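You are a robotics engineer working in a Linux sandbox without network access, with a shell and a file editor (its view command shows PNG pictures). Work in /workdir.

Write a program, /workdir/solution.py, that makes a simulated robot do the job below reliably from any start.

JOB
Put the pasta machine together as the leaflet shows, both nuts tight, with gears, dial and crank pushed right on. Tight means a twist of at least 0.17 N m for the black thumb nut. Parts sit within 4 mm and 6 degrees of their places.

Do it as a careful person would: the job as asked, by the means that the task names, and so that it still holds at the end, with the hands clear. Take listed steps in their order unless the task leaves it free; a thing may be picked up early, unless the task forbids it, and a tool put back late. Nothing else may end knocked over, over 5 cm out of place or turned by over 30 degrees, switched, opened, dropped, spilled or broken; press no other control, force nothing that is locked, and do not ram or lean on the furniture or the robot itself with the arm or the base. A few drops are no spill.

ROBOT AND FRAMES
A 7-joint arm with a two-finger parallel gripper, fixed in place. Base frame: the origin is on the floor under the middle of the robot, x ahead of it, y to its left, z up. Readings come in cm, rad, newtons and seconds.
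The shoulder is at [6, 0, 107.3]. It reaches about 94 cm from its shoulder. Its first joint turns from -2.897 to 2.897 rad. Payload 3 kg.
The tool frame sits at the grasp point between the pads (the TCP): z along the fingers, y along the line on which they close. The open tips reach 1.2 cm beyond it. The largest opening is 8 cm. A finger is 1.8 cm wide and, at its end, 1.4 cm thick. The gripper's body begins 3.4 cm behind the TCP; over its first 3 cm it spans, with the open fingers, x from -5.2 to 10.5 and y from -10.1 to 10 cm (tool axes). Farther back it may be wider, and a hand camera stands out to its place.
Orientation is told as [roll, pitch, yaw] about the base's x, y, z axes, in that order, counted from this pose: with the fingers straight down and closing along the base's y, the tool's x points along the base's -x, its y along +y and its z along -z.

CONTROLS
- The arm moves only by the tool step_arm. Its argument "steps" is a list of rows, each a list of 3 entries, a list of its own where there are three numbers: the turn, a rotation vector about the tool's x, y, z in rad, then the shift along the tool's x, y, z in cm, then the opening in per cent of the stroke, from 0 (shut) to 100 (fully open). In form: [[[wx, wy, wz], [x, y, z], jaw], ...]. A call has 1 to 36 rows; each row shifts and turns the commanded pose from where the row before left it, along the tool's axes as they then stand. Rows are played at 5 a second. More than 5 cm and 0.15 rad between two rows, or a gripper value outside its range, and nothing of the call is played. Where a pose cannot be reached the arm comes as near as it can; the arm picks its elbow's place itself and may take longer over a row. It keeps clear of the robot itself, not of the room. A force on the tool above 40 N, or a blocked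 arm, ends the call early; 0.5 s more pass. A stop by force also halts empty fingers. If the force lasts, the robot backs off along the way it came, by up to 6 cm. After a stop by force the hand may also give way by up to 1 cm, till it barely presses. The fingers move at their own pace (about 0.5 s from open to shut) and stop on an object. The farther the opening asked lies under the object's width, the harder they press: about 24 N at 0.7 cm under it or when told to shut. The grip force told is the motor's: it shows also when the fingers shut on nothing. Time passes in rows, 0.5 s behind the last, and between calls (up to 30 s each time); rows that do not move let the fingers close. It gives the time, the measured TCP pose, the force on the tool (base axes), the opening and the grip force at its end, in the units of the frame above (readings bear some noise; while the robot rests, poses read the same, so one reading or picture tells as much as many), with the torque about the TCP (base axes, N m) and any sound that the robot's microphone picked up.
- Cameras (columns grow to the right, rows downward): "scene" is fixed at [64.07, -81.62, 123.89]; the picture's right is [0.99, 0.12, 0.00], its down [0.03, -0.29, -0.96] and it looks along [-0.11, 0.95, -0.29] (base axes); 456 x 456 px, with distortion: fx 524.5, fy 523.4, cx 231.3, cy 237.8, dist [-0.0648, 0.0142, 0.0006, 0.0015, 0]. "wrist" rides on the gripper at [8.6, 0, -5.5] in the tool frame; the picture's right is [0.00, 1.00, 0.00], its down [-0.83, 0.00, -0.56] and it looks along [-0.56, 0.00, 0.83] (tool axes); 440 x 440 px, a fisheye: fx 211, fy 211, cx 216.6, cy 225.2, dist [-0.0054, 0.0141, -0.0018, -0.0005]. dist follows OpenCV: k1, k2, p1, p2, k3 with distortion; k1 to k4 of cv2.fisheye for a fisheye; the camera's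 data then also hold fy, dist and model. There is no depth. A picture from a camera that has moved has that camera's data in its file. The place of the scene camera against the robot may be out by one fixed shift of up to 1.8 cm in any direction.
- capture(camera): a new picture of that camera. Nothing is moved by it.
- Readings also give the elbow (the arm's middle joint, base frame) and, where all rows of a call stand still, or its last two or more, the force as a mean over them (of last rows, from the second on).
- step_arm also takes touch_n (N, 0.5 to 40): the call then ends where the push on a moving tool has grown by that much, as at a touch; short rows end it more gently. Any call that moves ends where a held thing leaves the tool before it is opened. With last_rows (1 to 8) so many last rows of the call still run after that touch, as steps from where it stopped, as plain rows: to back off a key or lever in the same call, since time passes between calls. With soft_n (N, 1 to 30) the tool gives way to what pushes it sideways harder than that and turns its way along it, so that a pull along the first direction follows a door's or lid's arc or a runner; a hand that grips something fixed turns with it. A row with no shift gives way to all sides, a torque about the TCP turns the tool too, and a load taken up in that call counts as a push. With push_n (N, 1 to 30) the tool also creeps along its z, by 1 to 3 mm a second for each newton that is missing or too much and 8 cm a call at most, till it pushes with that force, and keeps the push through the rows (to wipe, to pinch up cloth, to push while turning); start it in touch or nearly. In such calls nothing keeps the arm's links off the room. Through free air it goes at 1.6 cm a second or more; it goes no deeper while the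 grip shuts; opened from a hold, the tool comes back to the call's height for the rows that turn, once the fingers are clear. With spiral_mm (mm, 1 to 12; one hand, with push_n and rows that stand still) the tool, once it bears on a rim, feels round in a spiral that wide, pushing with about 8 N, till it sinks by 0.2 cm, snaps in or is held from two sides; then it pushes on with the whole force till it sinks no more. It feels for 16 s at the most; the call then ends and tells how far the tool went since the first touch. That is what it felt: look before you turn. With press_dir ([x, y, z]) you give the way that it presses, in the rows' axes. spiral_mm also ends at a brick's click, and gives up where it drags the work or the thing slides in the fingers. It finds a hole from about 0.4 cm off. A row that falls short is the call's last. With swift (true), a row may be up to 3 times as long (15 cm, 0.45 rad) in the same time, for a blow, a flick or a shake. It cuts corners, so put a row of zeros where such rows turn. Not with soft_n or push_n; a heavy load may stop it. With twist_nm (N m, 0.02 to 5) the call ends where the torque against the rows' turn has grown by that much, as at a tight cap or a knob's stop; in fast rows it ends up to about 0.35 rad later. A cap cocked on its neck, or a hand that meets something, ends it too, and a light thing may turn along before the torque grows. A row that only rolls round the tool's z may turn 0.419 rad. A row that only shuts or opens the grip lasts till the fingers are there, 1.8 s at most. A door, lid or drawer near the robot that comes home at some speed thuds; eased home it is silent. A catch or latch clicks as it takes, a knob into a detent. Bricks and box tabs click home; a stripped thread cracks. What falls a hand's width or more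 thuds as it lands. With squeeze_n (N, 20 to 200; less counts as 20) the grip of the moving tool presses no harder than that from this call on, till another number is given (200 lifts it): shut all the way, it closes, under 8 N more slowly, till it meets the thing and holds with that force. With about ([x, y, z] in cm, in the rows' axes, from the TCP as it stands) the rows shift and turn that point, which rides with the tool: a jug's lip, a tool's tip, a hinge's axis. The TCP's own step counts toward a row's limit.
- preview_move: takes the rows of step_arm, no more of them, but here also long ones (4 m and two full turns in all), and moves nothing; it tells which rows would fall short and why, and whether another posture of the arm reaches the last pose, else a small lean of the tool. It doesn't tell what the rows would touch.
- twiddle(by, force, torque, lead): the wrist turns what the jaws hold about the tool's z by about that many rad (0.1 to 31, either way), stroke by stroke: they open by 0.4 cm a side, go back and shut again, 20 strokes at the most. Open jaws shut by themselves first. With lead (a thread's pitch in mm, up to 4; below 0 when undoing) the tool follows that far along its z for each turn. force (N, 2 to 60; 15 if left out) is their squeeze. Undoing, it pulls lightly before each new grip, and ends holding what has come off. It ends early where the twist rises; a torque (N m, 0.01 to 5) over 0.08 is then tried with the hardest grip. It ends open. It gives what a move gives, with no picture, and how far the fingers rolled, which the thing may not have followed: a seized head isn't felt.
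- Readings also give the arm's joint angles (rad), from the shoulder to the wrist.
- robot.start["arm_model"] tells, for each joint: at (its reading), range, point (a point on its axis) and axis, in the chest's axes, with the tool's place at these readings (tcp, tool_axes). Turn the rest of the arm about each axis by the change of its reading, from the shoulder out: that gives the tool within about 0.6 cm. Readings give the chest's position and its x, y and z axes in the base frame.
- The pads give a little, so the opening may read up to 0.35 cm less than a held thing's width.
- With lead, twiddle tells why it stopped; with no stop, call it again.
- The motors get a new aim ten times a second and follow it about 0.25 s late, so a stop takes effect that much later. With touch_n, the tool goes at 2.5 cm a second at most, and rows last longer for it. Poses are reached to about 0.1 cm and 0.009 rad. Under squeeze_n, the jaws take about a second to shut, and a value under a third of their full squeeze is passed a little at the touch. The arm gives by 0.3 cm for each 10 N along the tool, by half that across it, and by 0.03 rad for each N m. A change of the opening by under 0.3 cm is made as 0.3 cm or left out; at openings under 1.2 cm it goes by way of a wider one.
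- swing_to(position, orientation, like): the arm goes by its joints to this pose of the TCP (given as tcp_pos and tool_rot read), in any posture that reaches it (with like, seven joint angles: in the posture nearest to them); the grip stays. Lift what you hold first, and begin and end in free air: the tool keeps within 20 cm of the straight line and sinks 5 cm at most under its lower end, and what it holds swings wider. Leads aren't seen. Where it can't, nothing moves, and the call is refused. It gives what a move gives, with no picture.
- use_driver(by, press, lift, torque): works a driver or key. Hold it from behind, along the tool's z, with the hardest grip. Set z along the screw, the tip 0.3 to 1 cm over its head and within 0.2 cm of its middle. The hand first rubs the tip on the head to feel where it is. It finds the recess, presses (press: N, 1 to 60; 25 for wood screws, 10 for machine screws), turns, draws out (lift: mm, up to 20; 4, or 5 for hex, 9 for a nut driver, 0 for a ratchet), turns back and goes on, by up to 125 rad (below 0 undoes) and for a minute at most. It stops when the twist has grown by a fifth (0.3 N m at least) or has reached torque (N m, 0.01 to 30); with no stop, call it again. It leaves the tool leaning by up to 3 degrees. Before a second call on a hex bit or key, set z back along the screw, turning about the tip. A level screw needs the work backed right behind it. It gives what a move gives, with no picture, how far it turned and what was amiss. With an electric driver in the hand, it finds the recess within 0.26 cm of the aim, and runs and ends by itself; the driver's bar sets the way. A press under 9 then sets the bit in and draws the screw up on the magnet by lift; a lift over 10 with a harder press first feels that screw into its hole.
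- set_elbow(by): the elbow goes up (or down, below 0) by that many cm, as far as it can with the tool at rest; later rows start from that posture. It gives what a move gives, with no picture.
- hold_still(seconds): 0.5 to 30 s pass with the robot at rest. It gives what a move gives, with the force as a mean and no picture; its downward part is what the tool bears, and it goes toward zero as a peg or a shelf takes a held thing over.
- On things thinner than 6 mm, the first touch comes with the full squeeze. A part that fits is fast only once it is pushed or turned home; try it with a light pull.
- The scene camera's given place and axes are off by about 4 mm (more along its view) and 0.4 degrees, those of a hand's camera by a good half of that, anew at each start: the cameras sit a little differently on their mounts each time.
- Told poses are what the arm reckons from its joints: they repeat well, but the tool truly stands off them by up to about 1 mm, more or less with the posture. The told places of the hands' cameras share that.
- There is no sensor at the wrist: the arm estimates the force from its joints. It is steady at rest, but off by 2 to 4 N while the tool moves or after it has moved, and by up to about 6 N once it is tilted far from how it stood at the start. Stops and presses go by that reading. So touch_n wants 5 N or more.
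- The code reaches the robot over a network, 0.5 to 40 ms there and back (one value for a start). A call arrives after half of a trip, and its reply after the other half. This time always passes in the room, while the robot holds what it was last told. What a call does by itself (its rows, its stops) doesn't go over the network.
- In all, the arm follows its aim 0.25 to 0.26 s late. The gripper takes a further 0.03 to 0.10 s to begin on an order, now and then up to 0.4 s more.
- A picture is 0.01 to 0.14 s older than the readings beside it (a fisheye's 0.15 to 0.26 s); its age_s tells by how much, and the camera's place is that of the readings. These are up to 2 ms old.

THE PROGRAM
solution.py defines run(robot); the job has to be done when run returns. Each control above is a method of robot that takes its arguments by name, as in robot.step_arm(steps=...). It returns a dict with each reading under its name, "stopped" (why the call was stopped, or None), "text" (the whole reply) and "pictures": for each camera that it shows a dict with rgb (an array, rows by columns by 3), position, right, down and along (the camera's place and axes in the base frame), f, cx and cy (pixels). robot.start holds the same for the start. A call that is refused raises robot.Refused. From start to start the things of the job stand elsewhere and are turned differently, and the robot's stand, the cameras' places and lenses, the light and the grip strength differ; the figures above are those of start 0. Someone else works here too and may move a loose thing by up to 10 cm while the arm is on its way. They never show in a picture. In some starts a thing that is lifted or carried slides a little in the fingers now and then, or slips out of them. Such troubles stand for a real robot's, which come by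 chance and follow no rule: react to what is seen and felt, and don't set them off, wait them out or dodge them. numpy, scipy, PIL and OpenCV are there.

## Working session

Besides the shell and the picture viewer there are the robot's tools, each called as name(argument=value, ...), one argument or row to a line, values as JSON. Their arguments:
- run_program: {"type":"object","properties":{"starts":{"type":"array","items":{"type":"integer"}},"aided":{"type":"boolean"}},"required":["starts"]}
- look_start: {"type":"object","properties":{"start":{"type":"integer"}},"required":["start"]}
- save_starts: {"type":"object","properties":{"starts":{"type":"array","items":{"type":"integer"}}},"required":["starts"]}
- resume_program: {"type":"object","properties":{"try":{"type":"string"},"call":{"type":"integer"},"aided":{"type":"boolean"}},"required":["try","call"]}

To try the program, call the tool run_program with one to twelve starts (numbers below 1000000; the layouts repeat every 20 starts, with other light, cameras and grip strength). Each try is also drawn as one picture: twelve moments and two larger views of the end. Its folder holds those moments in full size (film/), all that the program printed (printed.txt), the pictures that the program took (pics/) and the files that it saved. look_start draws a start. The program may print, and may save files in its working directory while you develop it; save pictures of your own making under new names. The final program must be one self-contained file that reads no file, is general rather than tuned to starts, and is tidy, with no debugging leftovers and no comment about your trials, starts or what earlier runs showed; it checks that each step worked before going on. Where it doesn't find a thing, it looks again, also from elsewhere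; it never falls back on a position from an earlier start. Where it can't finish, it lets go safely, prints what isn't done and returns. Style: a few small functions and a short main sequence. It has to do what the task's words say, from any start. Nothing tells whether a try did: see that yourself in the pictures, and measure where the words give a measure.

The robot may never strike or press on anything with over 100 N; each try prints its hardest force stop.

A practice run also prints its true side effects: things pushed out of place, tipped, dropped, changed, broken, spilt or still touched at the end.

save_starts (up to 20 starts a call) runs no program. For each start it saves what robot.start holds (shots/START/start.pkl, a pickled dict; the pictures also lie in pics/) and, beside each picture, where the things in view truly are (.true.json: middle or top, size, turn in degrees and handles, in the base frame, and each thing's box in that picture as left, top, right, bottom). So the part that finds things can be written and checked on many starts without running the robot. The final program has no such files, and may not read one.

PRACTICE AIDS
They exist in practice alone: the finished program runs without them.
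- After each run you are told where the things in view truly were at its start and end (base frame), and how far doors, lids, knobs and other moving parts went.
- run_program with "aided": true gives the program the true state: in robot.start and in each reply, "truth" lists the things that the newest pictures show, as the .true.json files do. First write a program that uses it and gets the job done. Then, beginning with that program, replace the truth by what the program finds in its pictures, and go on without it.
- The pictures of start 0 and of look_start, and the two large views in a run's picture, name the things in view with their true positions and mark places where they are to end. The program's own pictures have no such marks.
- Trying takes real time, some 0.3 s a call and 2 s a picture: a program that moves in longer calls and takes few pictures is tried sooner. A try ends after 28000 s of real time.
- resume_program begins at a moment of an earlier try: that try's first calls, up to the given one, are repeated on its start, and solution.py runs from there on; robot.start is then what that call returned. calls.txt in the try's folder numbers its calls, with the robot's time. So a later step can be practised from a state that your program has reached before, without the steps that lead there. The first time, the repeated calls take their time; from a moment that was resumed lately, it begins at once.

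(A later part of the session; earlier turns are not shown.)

```bash
kill -- -$(cat /tmp/bash_jobs.1000/c2a437285d79/pid) 2>/dev/null; cd /workdir; wc -l src/*.py; cat src/a_geo.py src/b_parts.py
```

```text
  137 src/a_geo.py
   98 src/b_parts.py
  163 src/c_see.py
  194 src/d_find.py
  135 src/e_arm.py
  126 src/f_plan.py
   33 src/g_steps.py
  169 src/h_job.py
  266 src/i_work.py
    9 src/z_main.py
 1330 total
"""Assembles the pasta machine in the leaflet's order, guided by the wrist camera.

Lengths are in cm, angles in rad, forces in N. Poses are 4 x 4 matrices in the base frame.
"""
from contextlib import suppress
from dataclasses import dataclass
from functools import cached_property, lru_cache, partial
from itertools import product

import cv2
import numpy as np
from numpy.linalg import inv, norm
from scipy.spatial import ConvexHull
from scipy.spatial.transform import Rotation

X, Y, Z = np.eye(3)
DEGREE = np.pi / 180


class Setback(Exception):
    """A step did not work out."""


# ---------------------------------------------------------------- geometry

def unit(vectors):
    return vectors / (norm(vectors, axis=-1, keepdims=True) + 1e-12)


def dot(a, b):
    return (a * b).sum(-1)


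def pose(place=(0, 0, 0), rotation=np.eye(3)):
    matrix = np.eye(4)
    matrix[:3, :3], matrix[:3, 3] = rotation, place
    return matrix


def turn(vector, place=(0, 0, 0)):
    """The pose that is turned by a rotation vector."""
    return pose(place, Rotation.from_rotvec(vector).as_matrix())


def rotvec(matrix):
    return Rotation.from_matrix(matrix[:3, :3]).as_rotvec()


def tipping(start, end):
    """The shortest rotation vector from one direction to another."""
    return unit(np.cross(start + 1e-9 * Y, end)) * np.arccos(np.clip(start @ end, -1, 1))


def apply(matrix, points):
    return np.asarray(points) @ matrix[:3, :3].T + matrix[:3, 3]


def box(x, y, z):
    """Corners of a box; each span is a pair, or a half width about zero."""
    return np.array(list(product(*(span if np.ndim(span) else (-span, span) for span in (x, y, z)))), float)


def rod(axis, span, radius, at=(0, 0, 0)):
    """Corners of a cylinder along a coordinate axis."""
    angle = np.arange(24) * np.pi / 12
    ring = radius * (np.outer(np.cos(angle), np.roll(axis, 1)) + np.outer(np.sin(angle), np.roll(axis, 2)))
    return np.vstack([ring + axis * end + at for end in span])


def mirrored(corners, *axes):
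    pieces = [corners]
    for axis in axes:
        pieces += [piece * (1 - 2 * axis) for piece in pieces]
    return pieces


class Solid:
    """A union of convex pieces, with points sampled along its edges."""

    def __init__(self, *pieces, spacing=0.25):
        hulls = [ConvexHull(piece) for piece in pieces]
        planes = [np.unique(hull.equations.round(6) + 0.0, axis=0) for hull in hulls]
        self.pieces, self.corners = pieces, np.vstack(pieces)
        self.radius = norm(self.corners, axis=1).max()
        self.planes = np.vstack(planes)
        self.first = np.cumsum([0] + [len(each) for each in planes[:-1]])
        edges = np.array([row for hull in hulls for row in self.sample(hull, spacing)]).transpose(1, 0, 2)
        point, _, one, two = edges
        buried = np.maximum(self.depth(point + 0.02 * one - 0.01 * two), self.depth(point + 0.02 * two - 0.01 * one))
        self.edges = edges[:, buried < 0]
        self.skin = np.vstack([self.corners, self.edges[0, ::2]])

    @staticmethod
    def sample(hull, spacing):
        """Yields points on a hull's edges, each with the edge's direction and its two faces' normals."""
        for face, others in enumerate(hull.neighbors):
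            for corner, other in enumerate(others):
                one, two = hull.equations[[face, other], :3]
                if face < other and one @ two < 0.9999:
                    a, b = hull.points[np.delete(hull.simplices[face], corner)]
                    count = max(1, round(norm(b - a) / spacing))
                    yield from ([a + (b - a) * (n + 0.5) / count, unit(b - a), one, two] for n in range(count))

    def depth(self, points):
        """How deep points lie inside (negative: outside)."""
        height = self.planes[:, :3] @ points.T + self.planes[:, 3:]
        return -np.maximum.reduceat(height, self.first).min(0)

    def hides(self, eye, points):
        """Which points are hidden from the eye."""
        slope = self.planes[:, :3] @ (points - eye).T + 1e-12
        crossing = -(self.planes[:, :3] @ eye + self.planes[:, 3] + 0.01)[:, None] / slope
        enter = np.maximum.reduceat(np.where(slope < 0, crossing, 0), self.first)
        leave = np.minimum.reduceat(np.where(slope > 0, crossing, 1), self.first)
        return (enter < leave).any(0)

    def outline(self, eye):
        """The edge points that the eye sees, their directions, and which lie on a silhouette."""
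        point, tangent, one, two = self.edges
        sees_one, sees_two = dot(eye - point, one) > 0, dot(eye - point, two) > 0
        keep = np.where(dot(one, two) > 0.9, sees_one ^ sees_two, sees_one | sees_two)
        keep[keep] = ~self.hides(eye, point[keep])
        return point[keep], tangent[keep], (sees_one ^ sees_two)[keep]


@lru_cache(None)
def hand(width, whole=True):
    """The gripper in the tool frame; the whole of it includes the camera and the wrist."""
    half = width / 2
    pad = np.vstack([box(0.9, (half, half + 1.35), [1.2]), box(0.9, (half, half + 1.6), [-0.6])])
    knuckle = np.vstack([box(1.05, (half + 0.25, half + 1.65), [-0.6]), box(1.05, (half + 0.25, half + 2.8), (-2.2, -3.4))])
    front = [*mirrored(pad, Y), *mirrored(knuckle, Y), np.vstack([box(1.85, 10.1, (-3.4, -4)), box(2.4, 10.1, (-9, -10))])]
    rest = [box((-5.2, -2), 1.7, (-4.6, -10)), box((7.7, 10.5), 1.4, (-4.7, -8)),
            box((2, 7.7), 1.4, (-6.5, -10)), box(5, 5, (-10.5, -30))]
    return Solid(*front, *rest * whole, spacing=0.5)


# ---------------------------------------------------------------- the parts

TABLE, BOARD = 74.5, 75.3
STUDS = [(7.8, -4.1, 0), (-7.8, 4.1, 0)]
FLANGES = mirrored(box((0.55, 0.82), (2.72, 3.57), 1.23), X, Y)
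BEARING = [box(0.55, 2.98, (-1.23, 0.78)), box(0.55, 0.83, (0.78, 1.23)),
           *mirrored(box(0.55, (1.87, 2.98), (0.78, 1.23)), Y), *FLANGES]
END_PINCHES = [((x, 0, 0.3), Y, 7.2) for x in (0, -0.4, 0.4)]
HALF_TURN = [pose(), turn(Z * np.pi)]


def spun(axis, step=15):
    return [turn(axis * angle * DEGREE) for angle in range(0, 360, step)]


@dataclass(eq=False)
class Kind:
    """A sort of part: how it looks, how it may lie and where it may be pinched."""
    name: str
    colour: str
    shape: Solid
    pinches: tuple = ()         # each a point, the closing direction and the width
    ups: tuple = (Z,)           # its directions that may point up at rest, the usual one first
    twins: tuple = (pose(),)    # the turns that make no difference to it
    base: float = 0             # how high over the table it comes, if it comes level
    fixture: tuple = ()         # the stand that it comes on


@dataclass(eq=False)
class Thing:
    kind: Kind
    pose: np.ndarray
    score: float = 0

    @property
    def shape(self):
        return self.kind.shape

    @property
    def place(self):
        return self.pose[:3, 3]

    @property
    def bottom(self):
        return apply(self.pose, self.shape.corners)[:, 2].min()

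    @property
    def tilt(self):
        """How far it is from upright."""
        return np.arccos(min(1, max((self.pose @ twin)[2, 2] for twin in self.kind.twins)))


FRAME = Kind("frame", "red", Solid(
    box(9.96, 6.44, (0.11, 1.2)), *mirrored(box((7.32, 8.28), 4.97, (1.2, 5)), X),
    *mirrored(np.vstack([box((7.32, 8.28), (3.06, 4.97), (5, 9.75)), box((7.32, 8.28), (3.2, 4.97), (9.75, 10.01))]), X, Y),
    *(rod(Z, (10.01, 12.05), 0.3, stud) for stud in STUDS),
    *mirrored(box((6.64, 7.32), (1.25, 1.5), (3.65, 4.78)), X, Y),
    *mirrored(box((6.64, 7.32), (2.1, 2.36), (3.65, 4.78)), X, Y)))
CATCHER = Kind("flour catcher", "grey", Solid(
    box(6.38, 4.96, (0, 0.15)), *mirrored(box(6.38, (4.83, 4.96), (0.15, 1.55)), Y),
    *mirrored(box((6.25, 6.38), 4.83, (0.15, 1.55)), X), box(1.45, (-5.58, -4.96), (0.4, 2.57))),
    [((0, -5.22, 1.5), Y, 0.75), ((0, 4.92, 1.25), Y, 0.15), ((3.2, -4.92, 1.25), Y, 0.15), ((-3.2, -4.92, 1.25), Y, 0.15)],
    base=0.8)
WIPER = Kind("wiper", "yellow", Solid(box(7.2, 0.2, 1.1)),
             [((x, 0, 0.7), Y, 0.4) for x in (0, -2.5, 2.5, -5, 5)], base=0.8, fixture=[box(5, 0.7, (-1.1, -0.3))])
LOWER = Kind("lower bearing", "black", Solid(*BEARING, spacing=0.15),
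             [((0, 0, 0.6), X, 1.1), *END_PINCHES], (Z, X, -X, -Z), HALF_TURN)
UPPER = Kind("upper bearing", "white", Solid(*(piece * (1, 1, -1) for piece in BEARING), spacing=0.15),
             [((0, 0, 0.85), X, 1.1), *END_PINCHES], (Z, X, -X, -Z), HALF_TURN)
ROLLER = Kind("roller", "grey", Solid(rod(X, (-6.8, 6.8), 1.25), rod(X, (-11, 11), 0.4), spacing=0.35),
              [((0, 0, 0), Y, 2.5)], twins=spun(X), base=1.15, fixture=[box(5.5, 1.3, (-1.65, -0.8))])
COVER = Kind("cover", "grey", Solid(
    *mirrored(box((6.82, 8.8), 5.1, 0.3), X), *mirrored(box(6.82, (1.3, 2.6), 0.3), Y),
    *mirrored(box((5.57, 6.82), 1.3, 0.3), X), *(rod(Z, (-0.3, 0.33), 0.38, stud) for stud in STUDS)),
    [((0, 0, 0), Y, 5.2), ((0, 0, 0.2), Y, 5.2), ((0, 0, -0.2), Y, 5.2)], (Z, -Z), base=1.6)
NUT = Kind("thumb nut", "black", Solid(
    rod(Z, (-0.16, 0.8), 1.28), rod(Z, (-0.8, -0.16), 0.65), rod(Z, (0, 0.83), 0.36), spacing=0.15),
    [((0, 0, 0.3), Y, 2.55)], (Z, X, -Z), spun(Z))
HOPPER = Kind("hopper", "red", Solid(
    *mirrored(box(5.5, (2.12, 2.4), (0.19, 1.9)), Y),
    *mirrored(np.vstack([box(5.5, (2.12, 2.4), (0.18, 0.19)), box(5.5, (0.7, 1.38), (-1.25, -1.24))]), Y),
    *mirrored(np.vstack([box((5.22, 5.5), 2.12, (0.19, 1.9)), box((5.22, 5.5), 0.7, (-1.9, -1.24))]), X),
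    *mirrored(box(5.5, (0.7, 0.92), (-1.9, -1.24)), Y)),
    [((0, 0, 1.3), Y, 4.8), ((5.36, 0, 1.3), X, 0.28), ((-5.36, 0, 1.3), X, 0.28)], base=0.8)
GEAR = Kind("gear", "brass", Solid(
    rod(X, (-1.1, 0.1), 1.28), rod(X, (0.1, 1.1), 0.75), rod(X, (-1.13, 1.13), 0.43), spacing=0.15),
    [((1.25, 0, 0), Y, 1.5), ((-0.3, 0, 0), Y, 2.55)], (Z, X, -X), spun(X), 1.12, [box((-1.1, 0.1), 1.3, (-1.65, -0.8))])
DIAL = Kind("dial", "blue", Solid(rod(X, (-1.4, 1.4), 1.6), rod(X, (0, 1.43), 0.48), spacing=0.15),
            [((-0.2, 0, 0), Y, 3.2)], (Z, -X, X), spun(X), 1.1, [box(1, 1.6, (-1.9, -1))])
CRANK = Kind("crank", "plain", Solid(
    rod(X, (0.1, 3.87), 0.8), rod(X, (1.5, 3.9), 0.46), box((0.1, 0.6), (0, 5), 0.56),
    rod(X, (-3.85, 0.1), 0.77, (0, 4.8, 0)), spacing=0.15),
    [(point, spin[:3, 1], 1.57) for point in ((-1.3, 4.8, 0), (1.7, 0, 0)) for spin in spun(X)[:12]],
    (Z, unit(Z - 0.3 * Y), unit(Z + 0.3 * Y), -Z))
LAID_OUT = {CATCHER: 1, COVER: 1, ROLLER: 2, HOPPER: 1, DIAL: 1, CRANK: 1, WIPER: 2, GEAR: 2}
STREWN = {LOWER: 2, UPPER: 2, NUT: 2}
```

```bash
cd /workdir; cat src/e_arm.py src/f_plan.py
```

```text
# ---------------------------------------------------------------- moving

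SHOULDER = np.array([6, 0, 107.3])
DOWN = pose(rotation=np.diag([-1.0, 1, -1]))
OVERHEAD = TABLE + 15.2     # above this the hand clears all things but the leaflet
TOUCH = 8


def polar(tool):
    """A tool pose as range, bearing, height, wrist roll and lean; straight lines in these suit the arm."""
    x, y, z = tool[:3, 3] - SHOULDER
    bearing, lean = np.arctan2(y, x), tipping(-Z, tool[:3, 2])
    heading = rotvec(turn(-lean) @ tool @ DOWN)[2]
    roll = (heading - bearing + 0.75 * np.pi) % (2 * np.pi) - 0.75 * np.pi
    return np.r_[np.hypot(x, y), bearing, z, roll, apply(turn(-Z * bearing), lean)]


def cartesian(values):
    span, bearing, z, roll = values[:4]
    return turn(Z * bearing, SHOULDER) @ turn(values[4:], (span, 0, z)) @ turn(Z * roll) @ DOWN


def divided(poses, stride):
    """The path through the poses in steps that one row may take."""
    path = [poses[0]]
    for start, end in zip(poses, poses[1:]):
        move = inv(start) @ end
        shift, spin = move[:3, 3], rotvec(move)
        count = int(max(norm(shift) / stride, norm(spin) / 0.14)) + 1
        path += [start @ turn(spin * share, shift * share) for share in np.arange(1, count + 1) / count]
    return path


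class Arm:
    """Moves the tool and the fingers, and keeps the newest readings."""

    def __init__(self, robot):
        self.robot, self.mount, self.bias = robot, MOUNT, np.zeros(3)
        self.read(robot.start)
        self.opening = self.width

    def read(self, reply, aim=None):
        """Takes in a reply. The aim is the commanded pose, which the tool misses by a little."""
        attitude = Rotation.from_euler("xyz", reply["tool_rot"]).as_matrix()
        self.tool = self.aim = pose(reply["tcp_pos"] + self.bias, attitude) @ DOWN
        self.reply, self.width, self.twist = reply, reply["width"], reply["wrist_torque"][2]
        if aim is not None and not reply["stopped"]:
            miss = inv(aim) @ self.tool
            self.aim = aim @ turn(rotvec(miss) / 4, miss[:3, 3] / 4)
        return reply["stopped"]

    def look(self):
        view = View(self.robot.capture(camera="wrist")["pictures"]["wrist"], self.width, self.mount)
        offset = view.tool[:3, 3] - self.tool[:3, 3]
        self.bias, self.tool, self.aim = self.bias + offset, view.tool, pose(offset) @ self.aim
        return view

    def follow(self, poses, stride=4.0, **options):
        """Moves through the poses and comes to rest. Returns why it was stopped, if it was."""
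        path = divided([self.aim, *poses, poses[-1], poses[-1]], stride)
        for first in range(0, len(path) - 1, 36):
            stretch = path[first:first + 37]
            moves = [inv(start) @ end for start, end in zip(stretch, stretch[1:])]
            rows = [[rotvec(move).tolist(), move[:3, 3].tolist(), min(100, self.opening / 0.08)] for move in moves]
            if stopped := self.read(self.robot.step_arm(steps=rows, **options), stretch[-1]):
                return stopped

    def roll(self, angle, **options):
        """Rolls the tool about its own axis. Returns why it was stopped, if it was."""
        count = int(abs(angle) / 0.4) + 1
        rows = [[[0, 0, step], [0, 0, 0], self.opening / 0.08] for step in [angle / count] * count + [0, 0]]
        return self.read(self.robot.step_arm(steps=rows, **options), self.aim @ turn(Z * angle))

    def mean_twist(self):
        """The torque against rolling on, as a mean over a few small steps."""
        twists = []
        for _ in range(7):
            self.roll(0.04)
            twists.append(self.twist)
        return np.mean(twists)

    def grope(self, direction):
        """Presses on lightly and feels round in a spiral till what it holds slips in."""
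        self.follow([self.aim], push_n=8, spiral_mm=4, press_dir=(direction @ self.tool[:3, :3]).tolist())

    def feel(self, goal, force=TOUCH, stride=1.0):
        """Moves straight on till it arrives or touches. Returns how far short it is."""
        self.follow([goal], stride, touch_n=force)
        return norm(goal[:3, 3] - self.tool[:3, 3])

    def ease(self, goal, via=()):
        """Moves slowly on till it arrives or touches, and slower still at the end."""
        way = unit(goal[:3, 3] - self.aim[:3, 3])
        self.follow([*via, *(pose(-share * way) @ goal for share in np.arange(0.9, -0.01, -0.15))], 0.3, touch_n=TOUCH)

    def reach(self, goal):
        if self.feel(goal) > 0.4:
            raise Setback("something is in the way")

    def shift(self, vector):
        return self.feel(pose(vector) @ self.aim, 25)

    def jaws(self, opening):
        self.opening = float(opening)
        self.follow([self.aim] * 3)

    def straighten(self, height):
        """Rises and undoes a twist of the upper arm, which would bring the first joint to its stop."""
        self.follow([pose(Z * max(0, height - self.tool[2, 3])) @ self.aim])
        _, bearing, _, roll = polar(self.tool)[:4]
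        like = [bearing, 0, 0, self.reply["joint angles"][3], 0, 1, -roll]
        self.read(self.robot.swing_to(position=self.reply["tcp_pos"], orientation=self.reply["tool_rot"], like=like))

    def cross(self, goal, points):
        """Goes up and across till it is over the goal. Returns whether it got there."""
        start, end = polar(self.tool), polar(goal)
        size = abs(end - start) @ (1 / 4, 20, 1 / 4, 7.5, 7.5, 7.5, 7.5)
        arc = [cartesian(start + (end - start) * share) for share in np.linspace(0, 1, int(size / 1.3) + 2)]
        height = max(OVERHEAD - (points @ tool[2, :3]).min() for tool in arc)
        arc = [pose(Z * max(0, height - tool[2, 3])) @ tool for tool in arc]
        if stopped := self.follow(arc):
            raise Setback(stopped)
        return norm(arc[-1][:3, 3] - self.tool[:3, 3]) < 1 and norm(rotvec(inv(arc[-1]) @ self.tool)) < 0.1

    def travel(self, goal, load=np.zeros((0, 3))):
        """Goes up, across and gently down to the goal; the load is the corners of what it holds."""
        points = np.vstack([hand(8).corners, load])
        if abs(self.reply["joint angles"][2]) > 0.7 or not self.cross(goal, points):
            self.straighten(OVERHEAD + 5 - (points @ self.tool[2, :3]).min())
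            if not self.cross(goal, points):
                raise Setback("the arm can't get there")
        if norm(goal[:3, 3] - self.tool[:3, 3]) > 1:
            self.reach(goal)


# ---------------------------------------------------------------- choosing grips

TIGHT = 0.07    # the least free space that the hand may have


@dataclass(eq=False)
class Grip:
    tool: np.ndarray    # the tool's pose in the part's frame
    width: float
    cost: float


@dataclass
class Plan:
    grip: Grip
    start: np.ndarray   # the part's pose now, or a twin of it
    end: np.ndarray     # the part's pose when let go
    room: float         # the free space round the fingers at the start


def gripper(tool, width):
    return Thing(Kind("hand", "", hand(round(width, 1))), tool)


@lru_cache(None)
def grips(kind):
    """All ways to pinch a part without touching the rest of it."""
    found, part = [], Thing(kind, pose())
    for (point, across, width), spin, flip, bite in product(kind.pinches, spun(Y), HALF_TURN, (0.9, 0.6, 0.4)):
        tool = turn(tipping(Y, across), point) @ spin @ flip @ pose(Z * (bite - 1.2))
        unusual = 0.05 * norm(np.subtract(point, kind.pinches[0][0])) + 0.3 * (width != kind.pinches[0][2])
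        if overlap(gripper(tool, width + 0.3), part) < -TIGHT:
            found.append(Grip(tool, width, unusual + 1.2 * (0.9 - bite) ** 2))
    return found


def effort(tools):
    """How awkward tool poses are for the arm; endless where it can't take them."""
    place, x, z = tools[..., :3, 3] - SHOULDER, tools[..., :3, 0], tools[..., :3, 2]
    outward = unit(place * (1, 1, 0))
    ahead = unit(outward - z * dot(outward, z)[..., None])
    wrist = place - 20.7 * z - 8.8 * ahead
    roll = (np.arctan2(dot(np.cross(ahead, x), z), -dot(ahead, x)) + 0.75 * np.pi) % (2 * np.pi) - 1.0 * np.pi
    sideways = abs(dot(z, np.cross(Z, outward)))
    lean = np.arccos(np.clip(-z[..., 2], -1, 1))
    margin = np.min([(71.5 - norm(wrist, axis=-1)) / 6, (norm(wrist[..., :2], axis=-1) - 18) / 10,
                     (2.8 - abs(roll) - 0.5 * sideways) / 0.6], 0)
    return np.where((margin > 0) & (lean < 1.15), lean ** 2 + 0.6 * np.maximum(0, 1 - margin) ** 2, np.inf)


def headroom(tools, width, floor):
    """How far the opened hand stays over the floor with its fingers, and over the boards with the rest."""
    corners = hand(round(width + 0.6, 1)).corners
    heights = tools[..., 2, :3] @ corners.T + tools[..., 2, 3:]
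    return (heights - np.where(corners[:, 2] > -1, floor - 0.1, BOARD)).min(-1)


def room(tool, width, way, obstacles, floor):
    """The least free space round the opened hand at a pose, as it draws back, and along a way."""
    least = min(1, headroom(tool, width, floor))
    near = [other for other in obstacles if norm(other.place - tool[:3, 3]) < other.shape.radius + 18]
    for shift, other in product((0 * Z, -1.5 * tool[:3, 2], way / 2, way, -4 * tool[:3, 2]), near):
        if least > TIGHT:
            least = min(least, -overlap(gripper(pose(shift) @ tool, width + 0.6), other))
    return least


def cheapest(estimates, actual):
    """The lowest actual cost with its details, trying only options whose low estimate could win."""
    lowest = (np.inf,)
    for number in np.argsort(estimates):
        if estimates[number] >= lowest[0]:
            break
        lowest = min(lowest, actual(number), key=lambda option: option[0])
    return lowest


def roomiest(grip, places, efforts, way, obstacles, floor):
    """Of the part's poses the one that is best to reach with a grip, with its cost and free space."""
    def actual(number):
        free = room(places[number] @ grip.tool, grip.width, way, obstacles, floor)
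        return efforts[number] + (0.05 / free - 0.05 if free > TIGHT else np.inf), places[number], free
    return cheapest(efforts, actual)


def plan(part, ends, fees, way, obstacles):
    """The best grip that can both take the part and leave it at one of the end poses, or None."""
    options = grips(part.kind)
    starts, ends, floor = part.pose @ np.array(part.kind.twins), np.array(ends), min(BOARD, part.bottom)
    held = np.array([grip.tool for grip in options])[:, None]
    under_start, under_end = (np.array([headroom(places @ grip.tool, grip.width, height) for grip in options])
                              for places, height in ((starts, floor), (ends, TABLE)))
    taking = np.where(under_start > TIGHT, effort(starts @ held) + 0.4 * (under_start + floor < BOARD + 0.1), np.inf)
    leaving = np.where(under_end > TIGHT, effort(ends @ held) + fees, np.inf)

    def actual(number):
        grip = options[number]
        take = roomiest(grip, starts, taking[number], 3 * Z, obstacles, floor)
        leave = roomiest(grip, ends, leaving[number], way, obstacles, TABLE) if take[0] < np.inf else take
        return (grip.cost + take[0] + leave[0], Plan(grip, take[1], leave[1], take[2])) if leave[0] < np.inf else leave

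    choice = cheapest(taking.min(1) + leaving.min(1) + [grip.cost for grip in options], actual)
    return choice[1] if choice[0] < np.inf else None


def pusher(point, direction, gap, obstacles):
    """The best pose of the nearly shut hand whose tips touch a point from a direction, or None."""
    tips = box(0.9, gap / 2 + 1.4, [1.2])
    slant, side = tipping(-Z, direction), unit(np.cross(direction, Z + 0.01 * X))
    level = turn(Z * np.arctan2(side[1], side[0]))
    tools = []
    for share, sway, roll in product((0.17, 0.33, 0.5, 0.67), (0, -0.3, 0.3), spun(Z, 90)):
        tool = turn(slant * share) @ turn(np.cross(side, Z) * sway) @ level @ roll @ DOWN
        corners = apply(tool, tips)
        leading = corners[corners @ direction > (corners @ direction).max() - 0.01].mean(0)
        tools.append(pose(point - leading + 0.4 * (tool[:3, 2] - direction * (tool[:3, 2] @ direction))) @ tool)
    efforts = effort(np.array(tools))

    def actual(number):
        free = room(tools[number], gap - 0.6, -2 * direction, obstacles, TABLE)
        return efforts[number] + (0.05 / free if free > TIGHT else np.inf), tools[number]

    choice = cheapest(efforts, actual)
    return choice[1] if choice[0] < np.inf else None
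```

```bash
cd /workdir; cat src/g_steps.py src/h_job.py
```

```text
# ---------------------------------------------------------------- the leaflet's steps

@dataclass
class Step:
    kind: Kind
    seat: tuple                     # where the part belongs in the frame
    way: np.ndarray                 # from where it is let go to just clear of what it slides into
    drops: tuple = (0 * X,)         # where it may be let go, from its seat; fingers push it the rest of the way
    shove: tuple = ()               # the point of it that they push on, and the direction
    gap: float = 0                  # their opening, to pass a shaft
    slack: float = 0.3              # how far short of there a light push may leave it


def shaft_step(kind, x, y, back):
    """A part that is pushed onto a roller's shaft by its back."""
    out = np.sign(x) * X
    return Step(kind, (x, y, 7.42), 2.9 * out, [short * out for short in (0, 0.5, 1, 1.55)], (back * X, -out), 1.2, 0.5)


STEPS = [
    Step(CATCHER, (0, 0, 1.2), 4.2 * Z, [-3.6 * Y], ((0, -5.6, 1.6), Y), slack=0.6),
    Step(WIPER, (0, 1.8, 4.9), 1.6 * Z), Step(WIPER, (0, -1.8, 4.9), 1.6 * Z),
    Step(LOWER, (-7.8, 0, 6.25), 5.3 * Z), Step(LOWER, (7.8, 0, 6.25), 5.3 * Z),
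    Step(ROLLER, (0, -1.35, 7.42), 1.4 * Z), Step(ROLLER, (0, 1.35, 7.42), 1.4 * Z, [0 * Z, 0.55 * Z]),
    Step(UPPER, (-7.8, 0, 8.75), 2.8 * Z), Step(UPPER, (7.8, 0, 8.75), 2.8 * Z),
    Step(COVER, (0, 0, 10.31), 2.4 * Z),
    *(Step(NUT, stud + 11.3 * Z, 1.9 * Z, shove=(0.8 * Z, -Z), slack=0.9) for stud in STUDS),
    Step(HOPPER, (0, 0, 11.7), 1.1 * Z),
    shaft_step(GEAR, 9.55, 1.35, 1.1), shaft_step(GEAR, 9.55, -1.35, 1.1),
    shaft_step(DIAL, -10.07, 1.35, -1.4), shaft_step(CRANK, -12.5, -1.35, 0.1),
]


# ---------------------------------------------------------------- looking round

def viewpoint(eye, heading, pitch=0):
    """The tool pose that puts the camera at the eye, as nearly as the arm's reach allows."""
    attitude = turn(Z * heading) @ turn(Y * pitch) @ DOWN
    values = polar(pose(eye - apply(attitude, MOUNT[:3, 3])) @ attitude)
    values[0], values[3] = np.clip(values[0], 32, 74), np.clip(values[3], -1.8, 3.4)
    return cartesian(values)


def bearing(place):
    return np.arctan2(*(place - SHOULDER)[1::-1])


class Bench:
    """What is known of the things on the table."""

    def __init__(self, robot):
        self.arm = Arm(robot)
        self.frame, self.level, self.tours = None, TABLE, 0
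        self.mounted, self.loose, self.stands, self.leaflet = [], [], [], []
        self.homes = []     # the parts as they lay when taken from the table
        self.spots = []     # bare places on the table
        self.misses = []    # the kinds and places that were reached for in vain

    def others(self, *parts):
        return [thing for thing in [self.frame, *self.mounted, *self.loose] if thing not in parts]

    def obstacles(self, part):
        return self.others(part) + self.stands + self.leaflet

    def glance(self, eye, heading, pitch=0):
        self.arm.opening = 8
        self.arm.travel(viewpoint(eye, heading, pitch))
        return self.arm.look()

    def frame_glance(self, eye, heading, pitch=0):
        return self.glance(apply(self.frame.pose, eye), rotvec(self.frame.pose)[2] + heading * DEGREE, pitch)

    def frame_views(self, x):
        return [self.frame_glance((x, -12, 22.5), 90), self.frame_glance((x + np.copysign(8, x), 0, 22.5), 90)]

    def sight_frame(self):
        """Looks round till it sees the frame. Returns its rough place."""
        views = [self.arm.look()]
        for heading in (0, 0.9, -0.9, 0.45, -0.45, None):
            for frame in search(FRAME, Chart(views, SHOULDER + 30 * X, 65), [], 0 * X):
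                return frame.place
            if heading is not None:
                views.append(self.glance(apply(turn(Z * heading, SHOULDER), (32, 0, 5)), heading))
        raise Setback("the frame is not in sight")

    def seek_frame(self, place):
        """Finds the frame near a place, its front toward the robot. Returns its pose and the views."""
        outward = unit((place - SHOULDER) * (1, 1, 0))
        views = [self.glance(place + 32 * Z - back * outward, bearing(place)) for back in (16, 4)]
        for frame in search(FRAME, Chart(views, place, 24), [], 0 * X):
            heading = rotvec(frame.pose)[2] + np.pi * (frame.pose[:3, 1] @ outward < 0)
            return turn(Z * heading, np.r_[frame.place[:2], self.level]), views
        raise Setback("the frame is not in sight")

    def find_frame(self):
        """Finds the frame, and on it the camera's true mount."""
        place, views = self.seek_frame(self.sight_frame())
        self.frame = Thing(FRAME, place)
        views += [self.frame_glance((-3, -1, 25), 20, 0.35), self.frame_glance((0, -16, 21), 90, -0.45),
                  self.frame_glance((3, 0, 25), 180, 0.35)]
        results = [calibrate(place @ pose((x, y, 0)), views) for x, y in ((0, 0), (0.5, 0.5), (-0.5, -0.5))]
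        scores, place, mount = max(results, key=lambda result: sum(result[0]))
        if min(scores) < max(0.35, 0.7 * max(scores)):
            raise Setback("the frame has moved")
        self.frame.pose, self.arm.mount, self.level = place, mount, place[2, 3]

    def shift_frame(self, place):
        for thing in [*self.mounted, self.frame]:
            thing.pose = place @ inv(self.frame.pose) @ thing.pose

    def refit_frame(self, views, *hiding):
        frame = Thing(FRAME, turn(Z * rotvec(self.frame.pose)[2], np.r_[self.frame.place[:2], self.level]))
        refit(frame, views, self.mounted + list(hiding), [0.1, 0.1, 0.01, 1e-4, 1e-4, 0.01], [0.4, 0.4, 0, 0, 0, 0.04])
        self.frame.score = frame.score
        if frame.score < 0.35:
            raise Setback("the frame is not where it was")
        self.shift_frame(frame.pose)

    def check_frame(self):
        """Makes sure of the frame's place, and follows it if it has been moved."""
        try:
            self.refit_frame(self.frame_views(0))
        except Setback:
            self.shift_frame(self.seek_frame(self.frame.place)[0])
            self.refit_frame(self.frame_views(0))

    def doubt(self, part):
        """How often a part has been reached for in vain at this place."""
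        return sum(kind is part.kind and norm(place - part.place) < 2 for kind, place in self.misses)

    def search_frame(self, kind, views, others):
        """Good matches for a kind in or on the frame."""
        charts = [Chart(views, self.frame.place, 16, TABLE + height) for height in (2, 4.5, 7.5, 10)]
        return [thing for chart in charts for thing in search(kind, chart, others, self.frame.pose[:3, 0], enough=0)
                if thing.score > 0.55]

    def tour(self):
        """Looks the table over, each time from other places. Returns the chart."""
        places = [(x, -20) for x in (0, -21, -42)] + [(x, 3) for x in (-42, -21, 0, 21, 42)] + [(42, -20), (21, -20)]
        aside, ahead = [(0, 0), (10, -9), (-10, 6), (5, -4)][self.tours % 4]
        views = [self.frame_glance((x + aside, y + ahead, 28 - 4 * bool(self.tours)), 90) for x, y in places]
        self.tours += 1
        return Chart(views, self.frame.place, 60)

    def take_stock(self, chart):
        """Finds all the parts, the leaflet and the bare places in a chart."""
        self.loose, self.leaflet = [], []
        for stock in (LAID_OUT, STREWN):
            for kind, count in stock.items():
                self.loose += search(kind, chart, self.others() + self.leaflet, self.frame.pose[:3, 0], count, enough=count)
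            self.leaflet = self.leaflet or find_leaflet(chart, self.frame, self.loose)
        self.stands = [Thing(Kind("stand", "", Solid(*part.kind.fixture)), part.pose) for part in self.loose if part.kind.fixture]
        self.spots = find_spots(Chart(chart.views, self.frame.place, 60, TABLE - 1.6), self.others())

    def survey(self):
        self.take_stock(self.tour())

    def seek(self, kind):
        """Looks anew for the loose parts of a kind; places where they were reached for in vain count less."""
        chart, self.loose = self.tour(), [part for part in self.loose if part.kind is not kind]
        wanted = {**LAID_OUT, **STREWN}[kind] - sum(part.kind is kind for part in self.mounted)
        others = self.others() + self.leaflet * (kind in STREWN)
        found = search(kind, chart, others, self.frame.pose[:3, 0], wanted + bool(self.misses), enough=wanted)
        if sum(part.score > 0.6 and not self.doubt(part) for part in found) < wanted:
            found += self.search_frame(kind, chart.views, others)
        for part in sorted(found, key=lambda part: 0.12 * self.doubt(part) - part.score):
            if wanted and apart(part, self.loose):
                self.loose.append(part)
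                wanted -= 1

    def locate(self, part):
        """Looks closely for a part round where it was last seen. Returns the views."""
        heading, others = bearing(part.place), self.others(part) + self.leaflet * (part.kind in STREWN)
        views = [self.glance(apply(turn(Z * heading, part.place * (1, 1, 0)), (back, side, TABLE + 22.5)), heading)
                 for back, side in ((-13, -7), (-3, 7))]
        found = search(part.kind, Chart(views, part.place, 13 + part.shape.radius), others, self.frame.pose[:3, 0],
                       hints=[part.pose])
        if norm(part.place[:2] - self.frame.place[:2]) < 16 and not any(thing.score > 0.6 for thing in found):
            found += self.search_frame(part.kind, views, others)
        if not found or best(found).score < 0.45:
            self.loose.remove(part)
            raise Setback(f"the {part.kind.name} is not where it was")
        part.pose, part.score = best(found).pose, best(found).score
        return views

    def inspect(self, part, step):
        """Looks closely at a part on the frame. Returns the views."""
        views, local = self.frame_views(step.seat[0]), inv(self.frame.pose) @ part.pose
        self.refit_frame(views, part)
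        part.pose = self.frame.pose @ local
        if part.kind is CRANK:
            part.pose = max((fit(part.shape, part.pose @ spin, views, self.others(part), [0.2] * 3 + [0.2, 0.02, 0.02])
                             for spin in spun(X, 10)), key=lambda result: result[1])[0]
        refit(part, views, self.others(part), [0.1] * 3 + [0.01] * 3, [0.4] * 3 + [0.5 / part.shape.radius] * 3,
              pose(part.place, self.frame.pose[:3, :3]))
        return views

    def offset(self, part, step):
        """How far a part is from its seat, in the frame's axes."""
        return apply(inv(self.frame.pose), part.place) - step.seat
```

```bash
cd /workdir; cat src/i_work.py src/z_main.py
```

```text
# ---------------------------------------------------------------- the work

ATTEMPTS = 8


class Fitter(Bench):
    """Takes the parts and mounts them."""

    held = None     # the part in the fingers
    grip = None
    hold = None     # its pose in the tool frame

    def plan_seat(self, part, step, obstacles=None):
        spins = spun(X) if part.kind is CRANK else part.kind.twins
        ends = [self.frame.pose @ pose(step.seat + drop) @ spin for drop in step.drops for spin in spins]
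        fees = np.repeat(norm(step.drops, axis=1), len(spins)) * 0.5
        return plan(part, ends, fees, self.frame.pose[:3, :3] @ step.way, obstacles or self.obstacles(part))

    def berths(self, part):
        """Free poses in which a part may be put down, and a fee for each: the more upright, the less."""
        def free(place, things, gap):
            return all(overlap(Thing(part.kind, pose(lift * Z) @ place.pose), thing) < -gap
                       for thing in things for lift in (0, 1.5, 3))

        homes = [home for home in self.homes if home.kind is part.kind and home.tilt < 0.3 and norm(home.place - part.place) > 2]
        spots = [Thing(part.kind, resting(part.kind, up, heading, spot)) for spot, up, heading in
                 product(self.spots * (part.kind is not WIPER), part.kind.ups, np.arange(8) * np.pi / 4)]
        options = [(home.pose @ twin, 0.0) for home in homes if free(home, self.others(part), -0.1) for twin in part.kind.twins]
        options += [(spot.pose, 0.5 + 2 * spot.tilt) for spot in spots if free(spot, self.obstacles(part), 0.4)]
        return map(np.array, zip(*options or [(part.pose, np.inf)]))

    def plan_detour(self, part, step):
        """A plan to put a part down where it can be taken to be mounted, or at least to be set upright."""
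        (ends, fees), obstacles, tried = self.berths(part), self.obstacles(part), []
        while len(tried) < 40 and (detour := plan(part, ends, fees, 3 * Z, obstacles)):
            moved = Thing(part.kind, detour.end)
            if self.plan_seat(moved, step, obstacles) or moved.tilt > 0.5 and plan(
                    moved, ends, np.where(fees < 1.5, 0, np.inf), 3 * Z, obstacles):
                return detour
            fees[(ends == detour.end).all((1, 2))] = np.inf
            tried.append(detour)
        return tried[len(self.homes) % len(tried)] if tried else None

    def take(self, part, plan, views):
        """Grips a part as planned and lifts it."""
        arm, grip = self.arm, plan.grip
        arm.opening = min(8, grip.width + 0.6 + min(1.4, 2 * max(0, plan.room - 0.3)))
        arm.travel(plan.start @ grip.tool @ pose(-4 * Z))
        view = arm.look()
        part.pose, _ = fit(part.shape, plan.start, [*views, view], self.others(part), [0.15] * 3 + [0.02] * 3, 0.3)
        if tint(part, [view], self.others(part)) < 0.5 * tint(part, views, self.others(part)):
            raise Setback(f"the {part.kind.name} has moved")
        self.grip = grip
        arm.reach(part.pose @ grip.tool @ pose(-0.8 * Z))
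        arm.reach(part.pose @ grip.tool)
        arm.jaws(0)
        if not -0.45 < arm.width - grip.width < 0.25:
            raise Setback(f"the {part.kind.name} is not in the fingers")
        miss = inv(arm.tool) @ part.pose @ grip.tool
        self.held, self.hold = part, turn(rotvec(miss) * Y, miss[:3, 3] * (X + Z)) @ inv(grip.tool)
        if part.bottom < BOARD + 1.5 and norm(part.place - self.frame.place) > 12:
            self.homes.append(Thing(part.kind, part.pose))
        self.misses.clear()
        arm.shift(3 * Z)

    def carry(self, place):
        self.arm.travel(place @ inv(self.hold), apply(self.hold, self.held.shape.corners))

    def measure_hold(self):
        """Measures how the part sits in the fingers. Returns the view."""
        part, view = self.held, self.arm.look()
        part.pose = self.arm.tool @ self.hold
        roll = 0.03 if part.kind is CRANK else 0.003
        refit(part, [view], self.others(part), [0.05, 0.02, 0.05, roll, 0.002, 0.003], [0.3, 0, 0.3, 0, 0.07, 0],
              self.arm.tool)
        self.hold = inv(self.arm.tool) @ part.pose
        return view

    def track(self, views):
        """Takes one more picture, and measures the held part and the frame, which the part may come to hide."""
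        views.append(self.measure_hold())
        if self.held.score < 0.33:
            raise Setback(f"the {self.held.kind.name} does not sit in the fingers as it should")
        with suppress(*[Setback] * (len(views) > 1)):
            self.refit_frame(views[-2:], self.held)

    def holding_at(self, spot):
        """The tool pose that brings the held part to a pose in the frame."""
        return self.frame.pose @ spot @ inv(self.hold)

    def lacking(self, end, out):
        return ((inv(self.frame.pose) @ self.arm.tool @ self.hold)[:3, 3] - end[:3, 3]) @ out

    def insert(self, end, step):
        """Carries the held part to the frame and slides it in."""
        arm, out, end = self.arm, unit(step.way), inv(self.frame.pose) @ end
        short = (end[:3, 3] - step.seat) @ out
        entry = pose(step.way - short * out) @ end
        goal = pose((0 if short > 0.3 else -0.4) * out) @ end
        self.carry(self.frame.pose @ pose(2.3 * out) @ entry)
        for number in range(3):
            views = []
            for _ in range(2):
                self.track(views)
                arm.reach(self.holding_at(entry))
            aside = pose(X * np.sign(step.seat[0]) * (step.kind is LOWER) * (0.1 + 0.06 * number))
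            arm.ease(self.holding_at(aside @ goal), [self.holding_at(aside @ pose(-2.5 * out) @ entry)] * (step.kind is LOWER))
            if self.lacking(end, out) > step.slack:
                arm.grope(self.frame.pose[:3, :3] @ -out)
            if self.lacking(end, out) < step.slack:
                return
            arm.shift(self.frame.pose[:3, :3] @ out * (norm(step.way) + 1 - short - self.lacking(end, out)))
        raise Setback(f"the {step.kind.name} does not go in")

    def let_go(self):
        self.held.pose, self.held = self.arm.tool @ self.hold, None
        self.arm.jaws(min(8, self.grip.width + 0.7))
        self.arm.feel(self.arm.aim @ pose(-4 * Z))

    def put_down(self, end):
        self.carry(pose(3 * Z) @ end)
        self.measure_hold()
        self.arm.reach(pose(1.5 * Z) @ end @ inv(self.hold))
        self.arm.ease(pose(-0.4 * Z) @ end @ inv(self.hold))
        self.let_go()

    def push(self, part, step):
        """Pushes a part home with the finger tips."""
        arm, gap = self.arm, step.gap
        point, direction = apply(self.frame.pose, np.add(step.seat, step.shove[0])), self.frame.pose[:3, :3] @ step.shove[1]
        tool = pusher(point, direction, gap, self.obstacles(part))
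        if tool is None:
            raise Setback(f"there is no room to push the {part.kind.name}")
        travel = (apply(self.frame.pose, step.seat) - part.place) @ direction
        start = pose(-(travel + 1.2) * direction) @ tool
        arm.opening = gap
        arm.travel(start @ pose(-3 * Z))
        arm.reach(start)
        arm.ease(pose((0.4 if gap else 0.05) * direction) @ tool)
        part.pose = pose(direction * min(travel, travel + (arm.tool - tool)[:3, 3] @ direction)) @ part.pose
        arm.shift(-1.5 * direction)

    def tighten(self, nut):
        """Screws a nut down its stud, stroke by stroke, till the wrist feels that it is tight."""
        arm, felt = self.arm, 0
        start = cartesian(np.r_[polar(pose(np.r_[nut.place[:2], self.level + 12.4]) @ DOWN)[:3], 3.3, 0, 0, 0])
        arm.opening = 3.6
        arm.travel(start)
        idle = arm.mean_twist()
        for stroke in range(16):
            arm.opening = 3.6
            arm.roll(polar(arm.tool)[3] - 3.3)
            arm.follow([start])
            arm.jaws(0)
            if not 2 < arm.width < 2.8:
                raise Setback("the thumb nut is not in the fingers")
            arm.follow([arm.aim @ pose(0.08 * Z)])
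            stopped = arm.roll(4.7, twist_nm=0.3)
            if stopped or arm.twist - idle > 0.15 or stroke > 9:
                felt = arm.mean_twist() - idle
            arm.jaws(3.6)
            if felt > (0.26 if stroke < 12 else 0.2):
                nut.pose = pose(np.r_[nut.place[:2], self.level + 11.3])
                return arm.shift(3 * Z)
        raise Setback("the thumb nut does not get tight")

    def settle(self, part, step, fresh):
        """Checks whether a part is seated, and screws or pushes it on where that is the way.

        A nut is always screwed on, and a fresh crank, which swings when it is let go, is always pushed.
        """
        pending = part.kind is NUT or part.kind is CRANK and fresh
        for _ in range(4):
            self.inspect(part, step)
            off = self.offset(part, step)
            if part.score > 0.42 and norm(off) < 0.35 and not pending:
                return True
            if part.score < 0.42 or not step.shove or norm(np.cross(off, step.shove[1])) > 0.7:
                return False
            if part.kind is NUT:
                self.tighten(part)
            else:
                self.push(part, step)
            pending = False

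    def choose(self, step):
        """The loose part for a step: the one that is at its seat already, or else the nearest that can be taken."""
        if len(self.misses) % 3 == 2 or not any(part.kind is step.kind for part in self.loose):
            self.seek(step.kind)
        parts = [part for part in self.loose if part.kind is step.kind]
        if not parts:
            raise Setback(f"the {step.kind.name} is not in sight")
        distances = {part: norm(self.offset(part, step)) for part in parts}
        return min(parts, key=lambda part: (distances[part] > 8, self.doubt(part), not self.plan_seat(part, step), distances[part]))

    def fetch(self, part, step):
        """Takes up the part for a step, first setting it down elsewhere as often as needed. Returns where it is to go."""
        for _ in range(4):
            on_frame = norm(self.offset(part, step)) < 4.5 and part.score > 0.45
            views = self.inspect(part, step) if on_frame else self.locate(part)
            self.misses.append((part.kind, part.place))
            if direct := self.plan_seat(part, step):
                self.take(part, direct, views)
                return direct.end
            detour = self.plan_detour(part, step)
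            if not detour:
                break
            self.take(part, detour, views)
            self.put_down(detour.end)
        raise Setback(f"the {part.kind.name} can't be gripped as it lies")

    def install(self, step):
        part = self.choose(step)
        if norm(self.offset(part, step)) > 4.5 or not self.settle(part, step, False):
            self.insert(self.fetch(part, step), step)
            self.let_go()
            if not self.settle(part, step, True):
                raise Setback(f"the {part.kind.name} is not seated")
        self.loose.remove(part)
        self.mounted.append(part)

    def review(self, step):
        """Checks a mounted part again, and mounts it anew if it has come off."""
        for part in [part for part in self.mounted if part.kind is step.kind and norm(self.offset(part, step)) < 1]:
            self.mounted.remove(part)
            self.loose.append(part)
        self.install(step)

    def free_hand(self):
        """Puts down what is in the fingers, or notes where it was lost, and draws back."""
        arm, part = self.arm, self.held
        if part and arm.width < max(0.03, self.grip.width - 0.6):
            part.pose, self.held = arm.tool @ self.hold, None
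        elif part:
            part.pose = arm.tool @ self.hold
            ends, fees = self.berths(part)
            place = roomiest(self.grip, ends, effort(ends @ self.grip.tool) + fees, 3 * Z, self.obstacles(part), TABLE)
            self.put_down(place[1] if place[0] < np.inf else pose(self.spots[0] - np.r_[part.place[:2], part.bottom]) @ part.pose)
        arm.jaws(min(8, arm.width + 0.7))
        arm.feel(arm.aim @ pose(-4 * Z))

    def attempt(self, action):
        """Tries an action, clearing up after each setback. Returns whether it worked."""
        for number in range(ATTEMPTS):
            try:
                if number:
                    self.free_hand()
                if number and self.tours:
                    self.check_frame()
                action()
                return True
            except (Setback, self.arm.robot.Refused) as setback:
                print(f"Setback: {setback}")
                if self.grip:
                    self.grip.cost += 0.1
        return False

    def withdraw(self):
        """Ends with empty fingers, well clear of the machine."""
        for _ in range(3):
            with suppress(Setback, self.arm.robot.Refused):
                self.free_hand()
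                break
        self.arm.shift(8 * Z)


def run(robot):
    fitter = Fitter(robot)
    tasks = [("finding the frame", fitter.find_frame), ("finding the parts", fitter.survey)]
    tasks += [(f"mounting the {step.kind.name}", partial(fitter.install, step)) for step in STEPS]
    tasks += [(f"checking the {step.kind.name}", partial(fitter.review, step)) for step in STEPS[-5:]]
    while tasks and fitter.attempt(tasks[0][1]):
        tasks.pop(0)
    fitter.withdraw()
    print("Not done: " + ", ".join(name for name, _ in tasks) if tasks else "The pasta machine is put together.")
```

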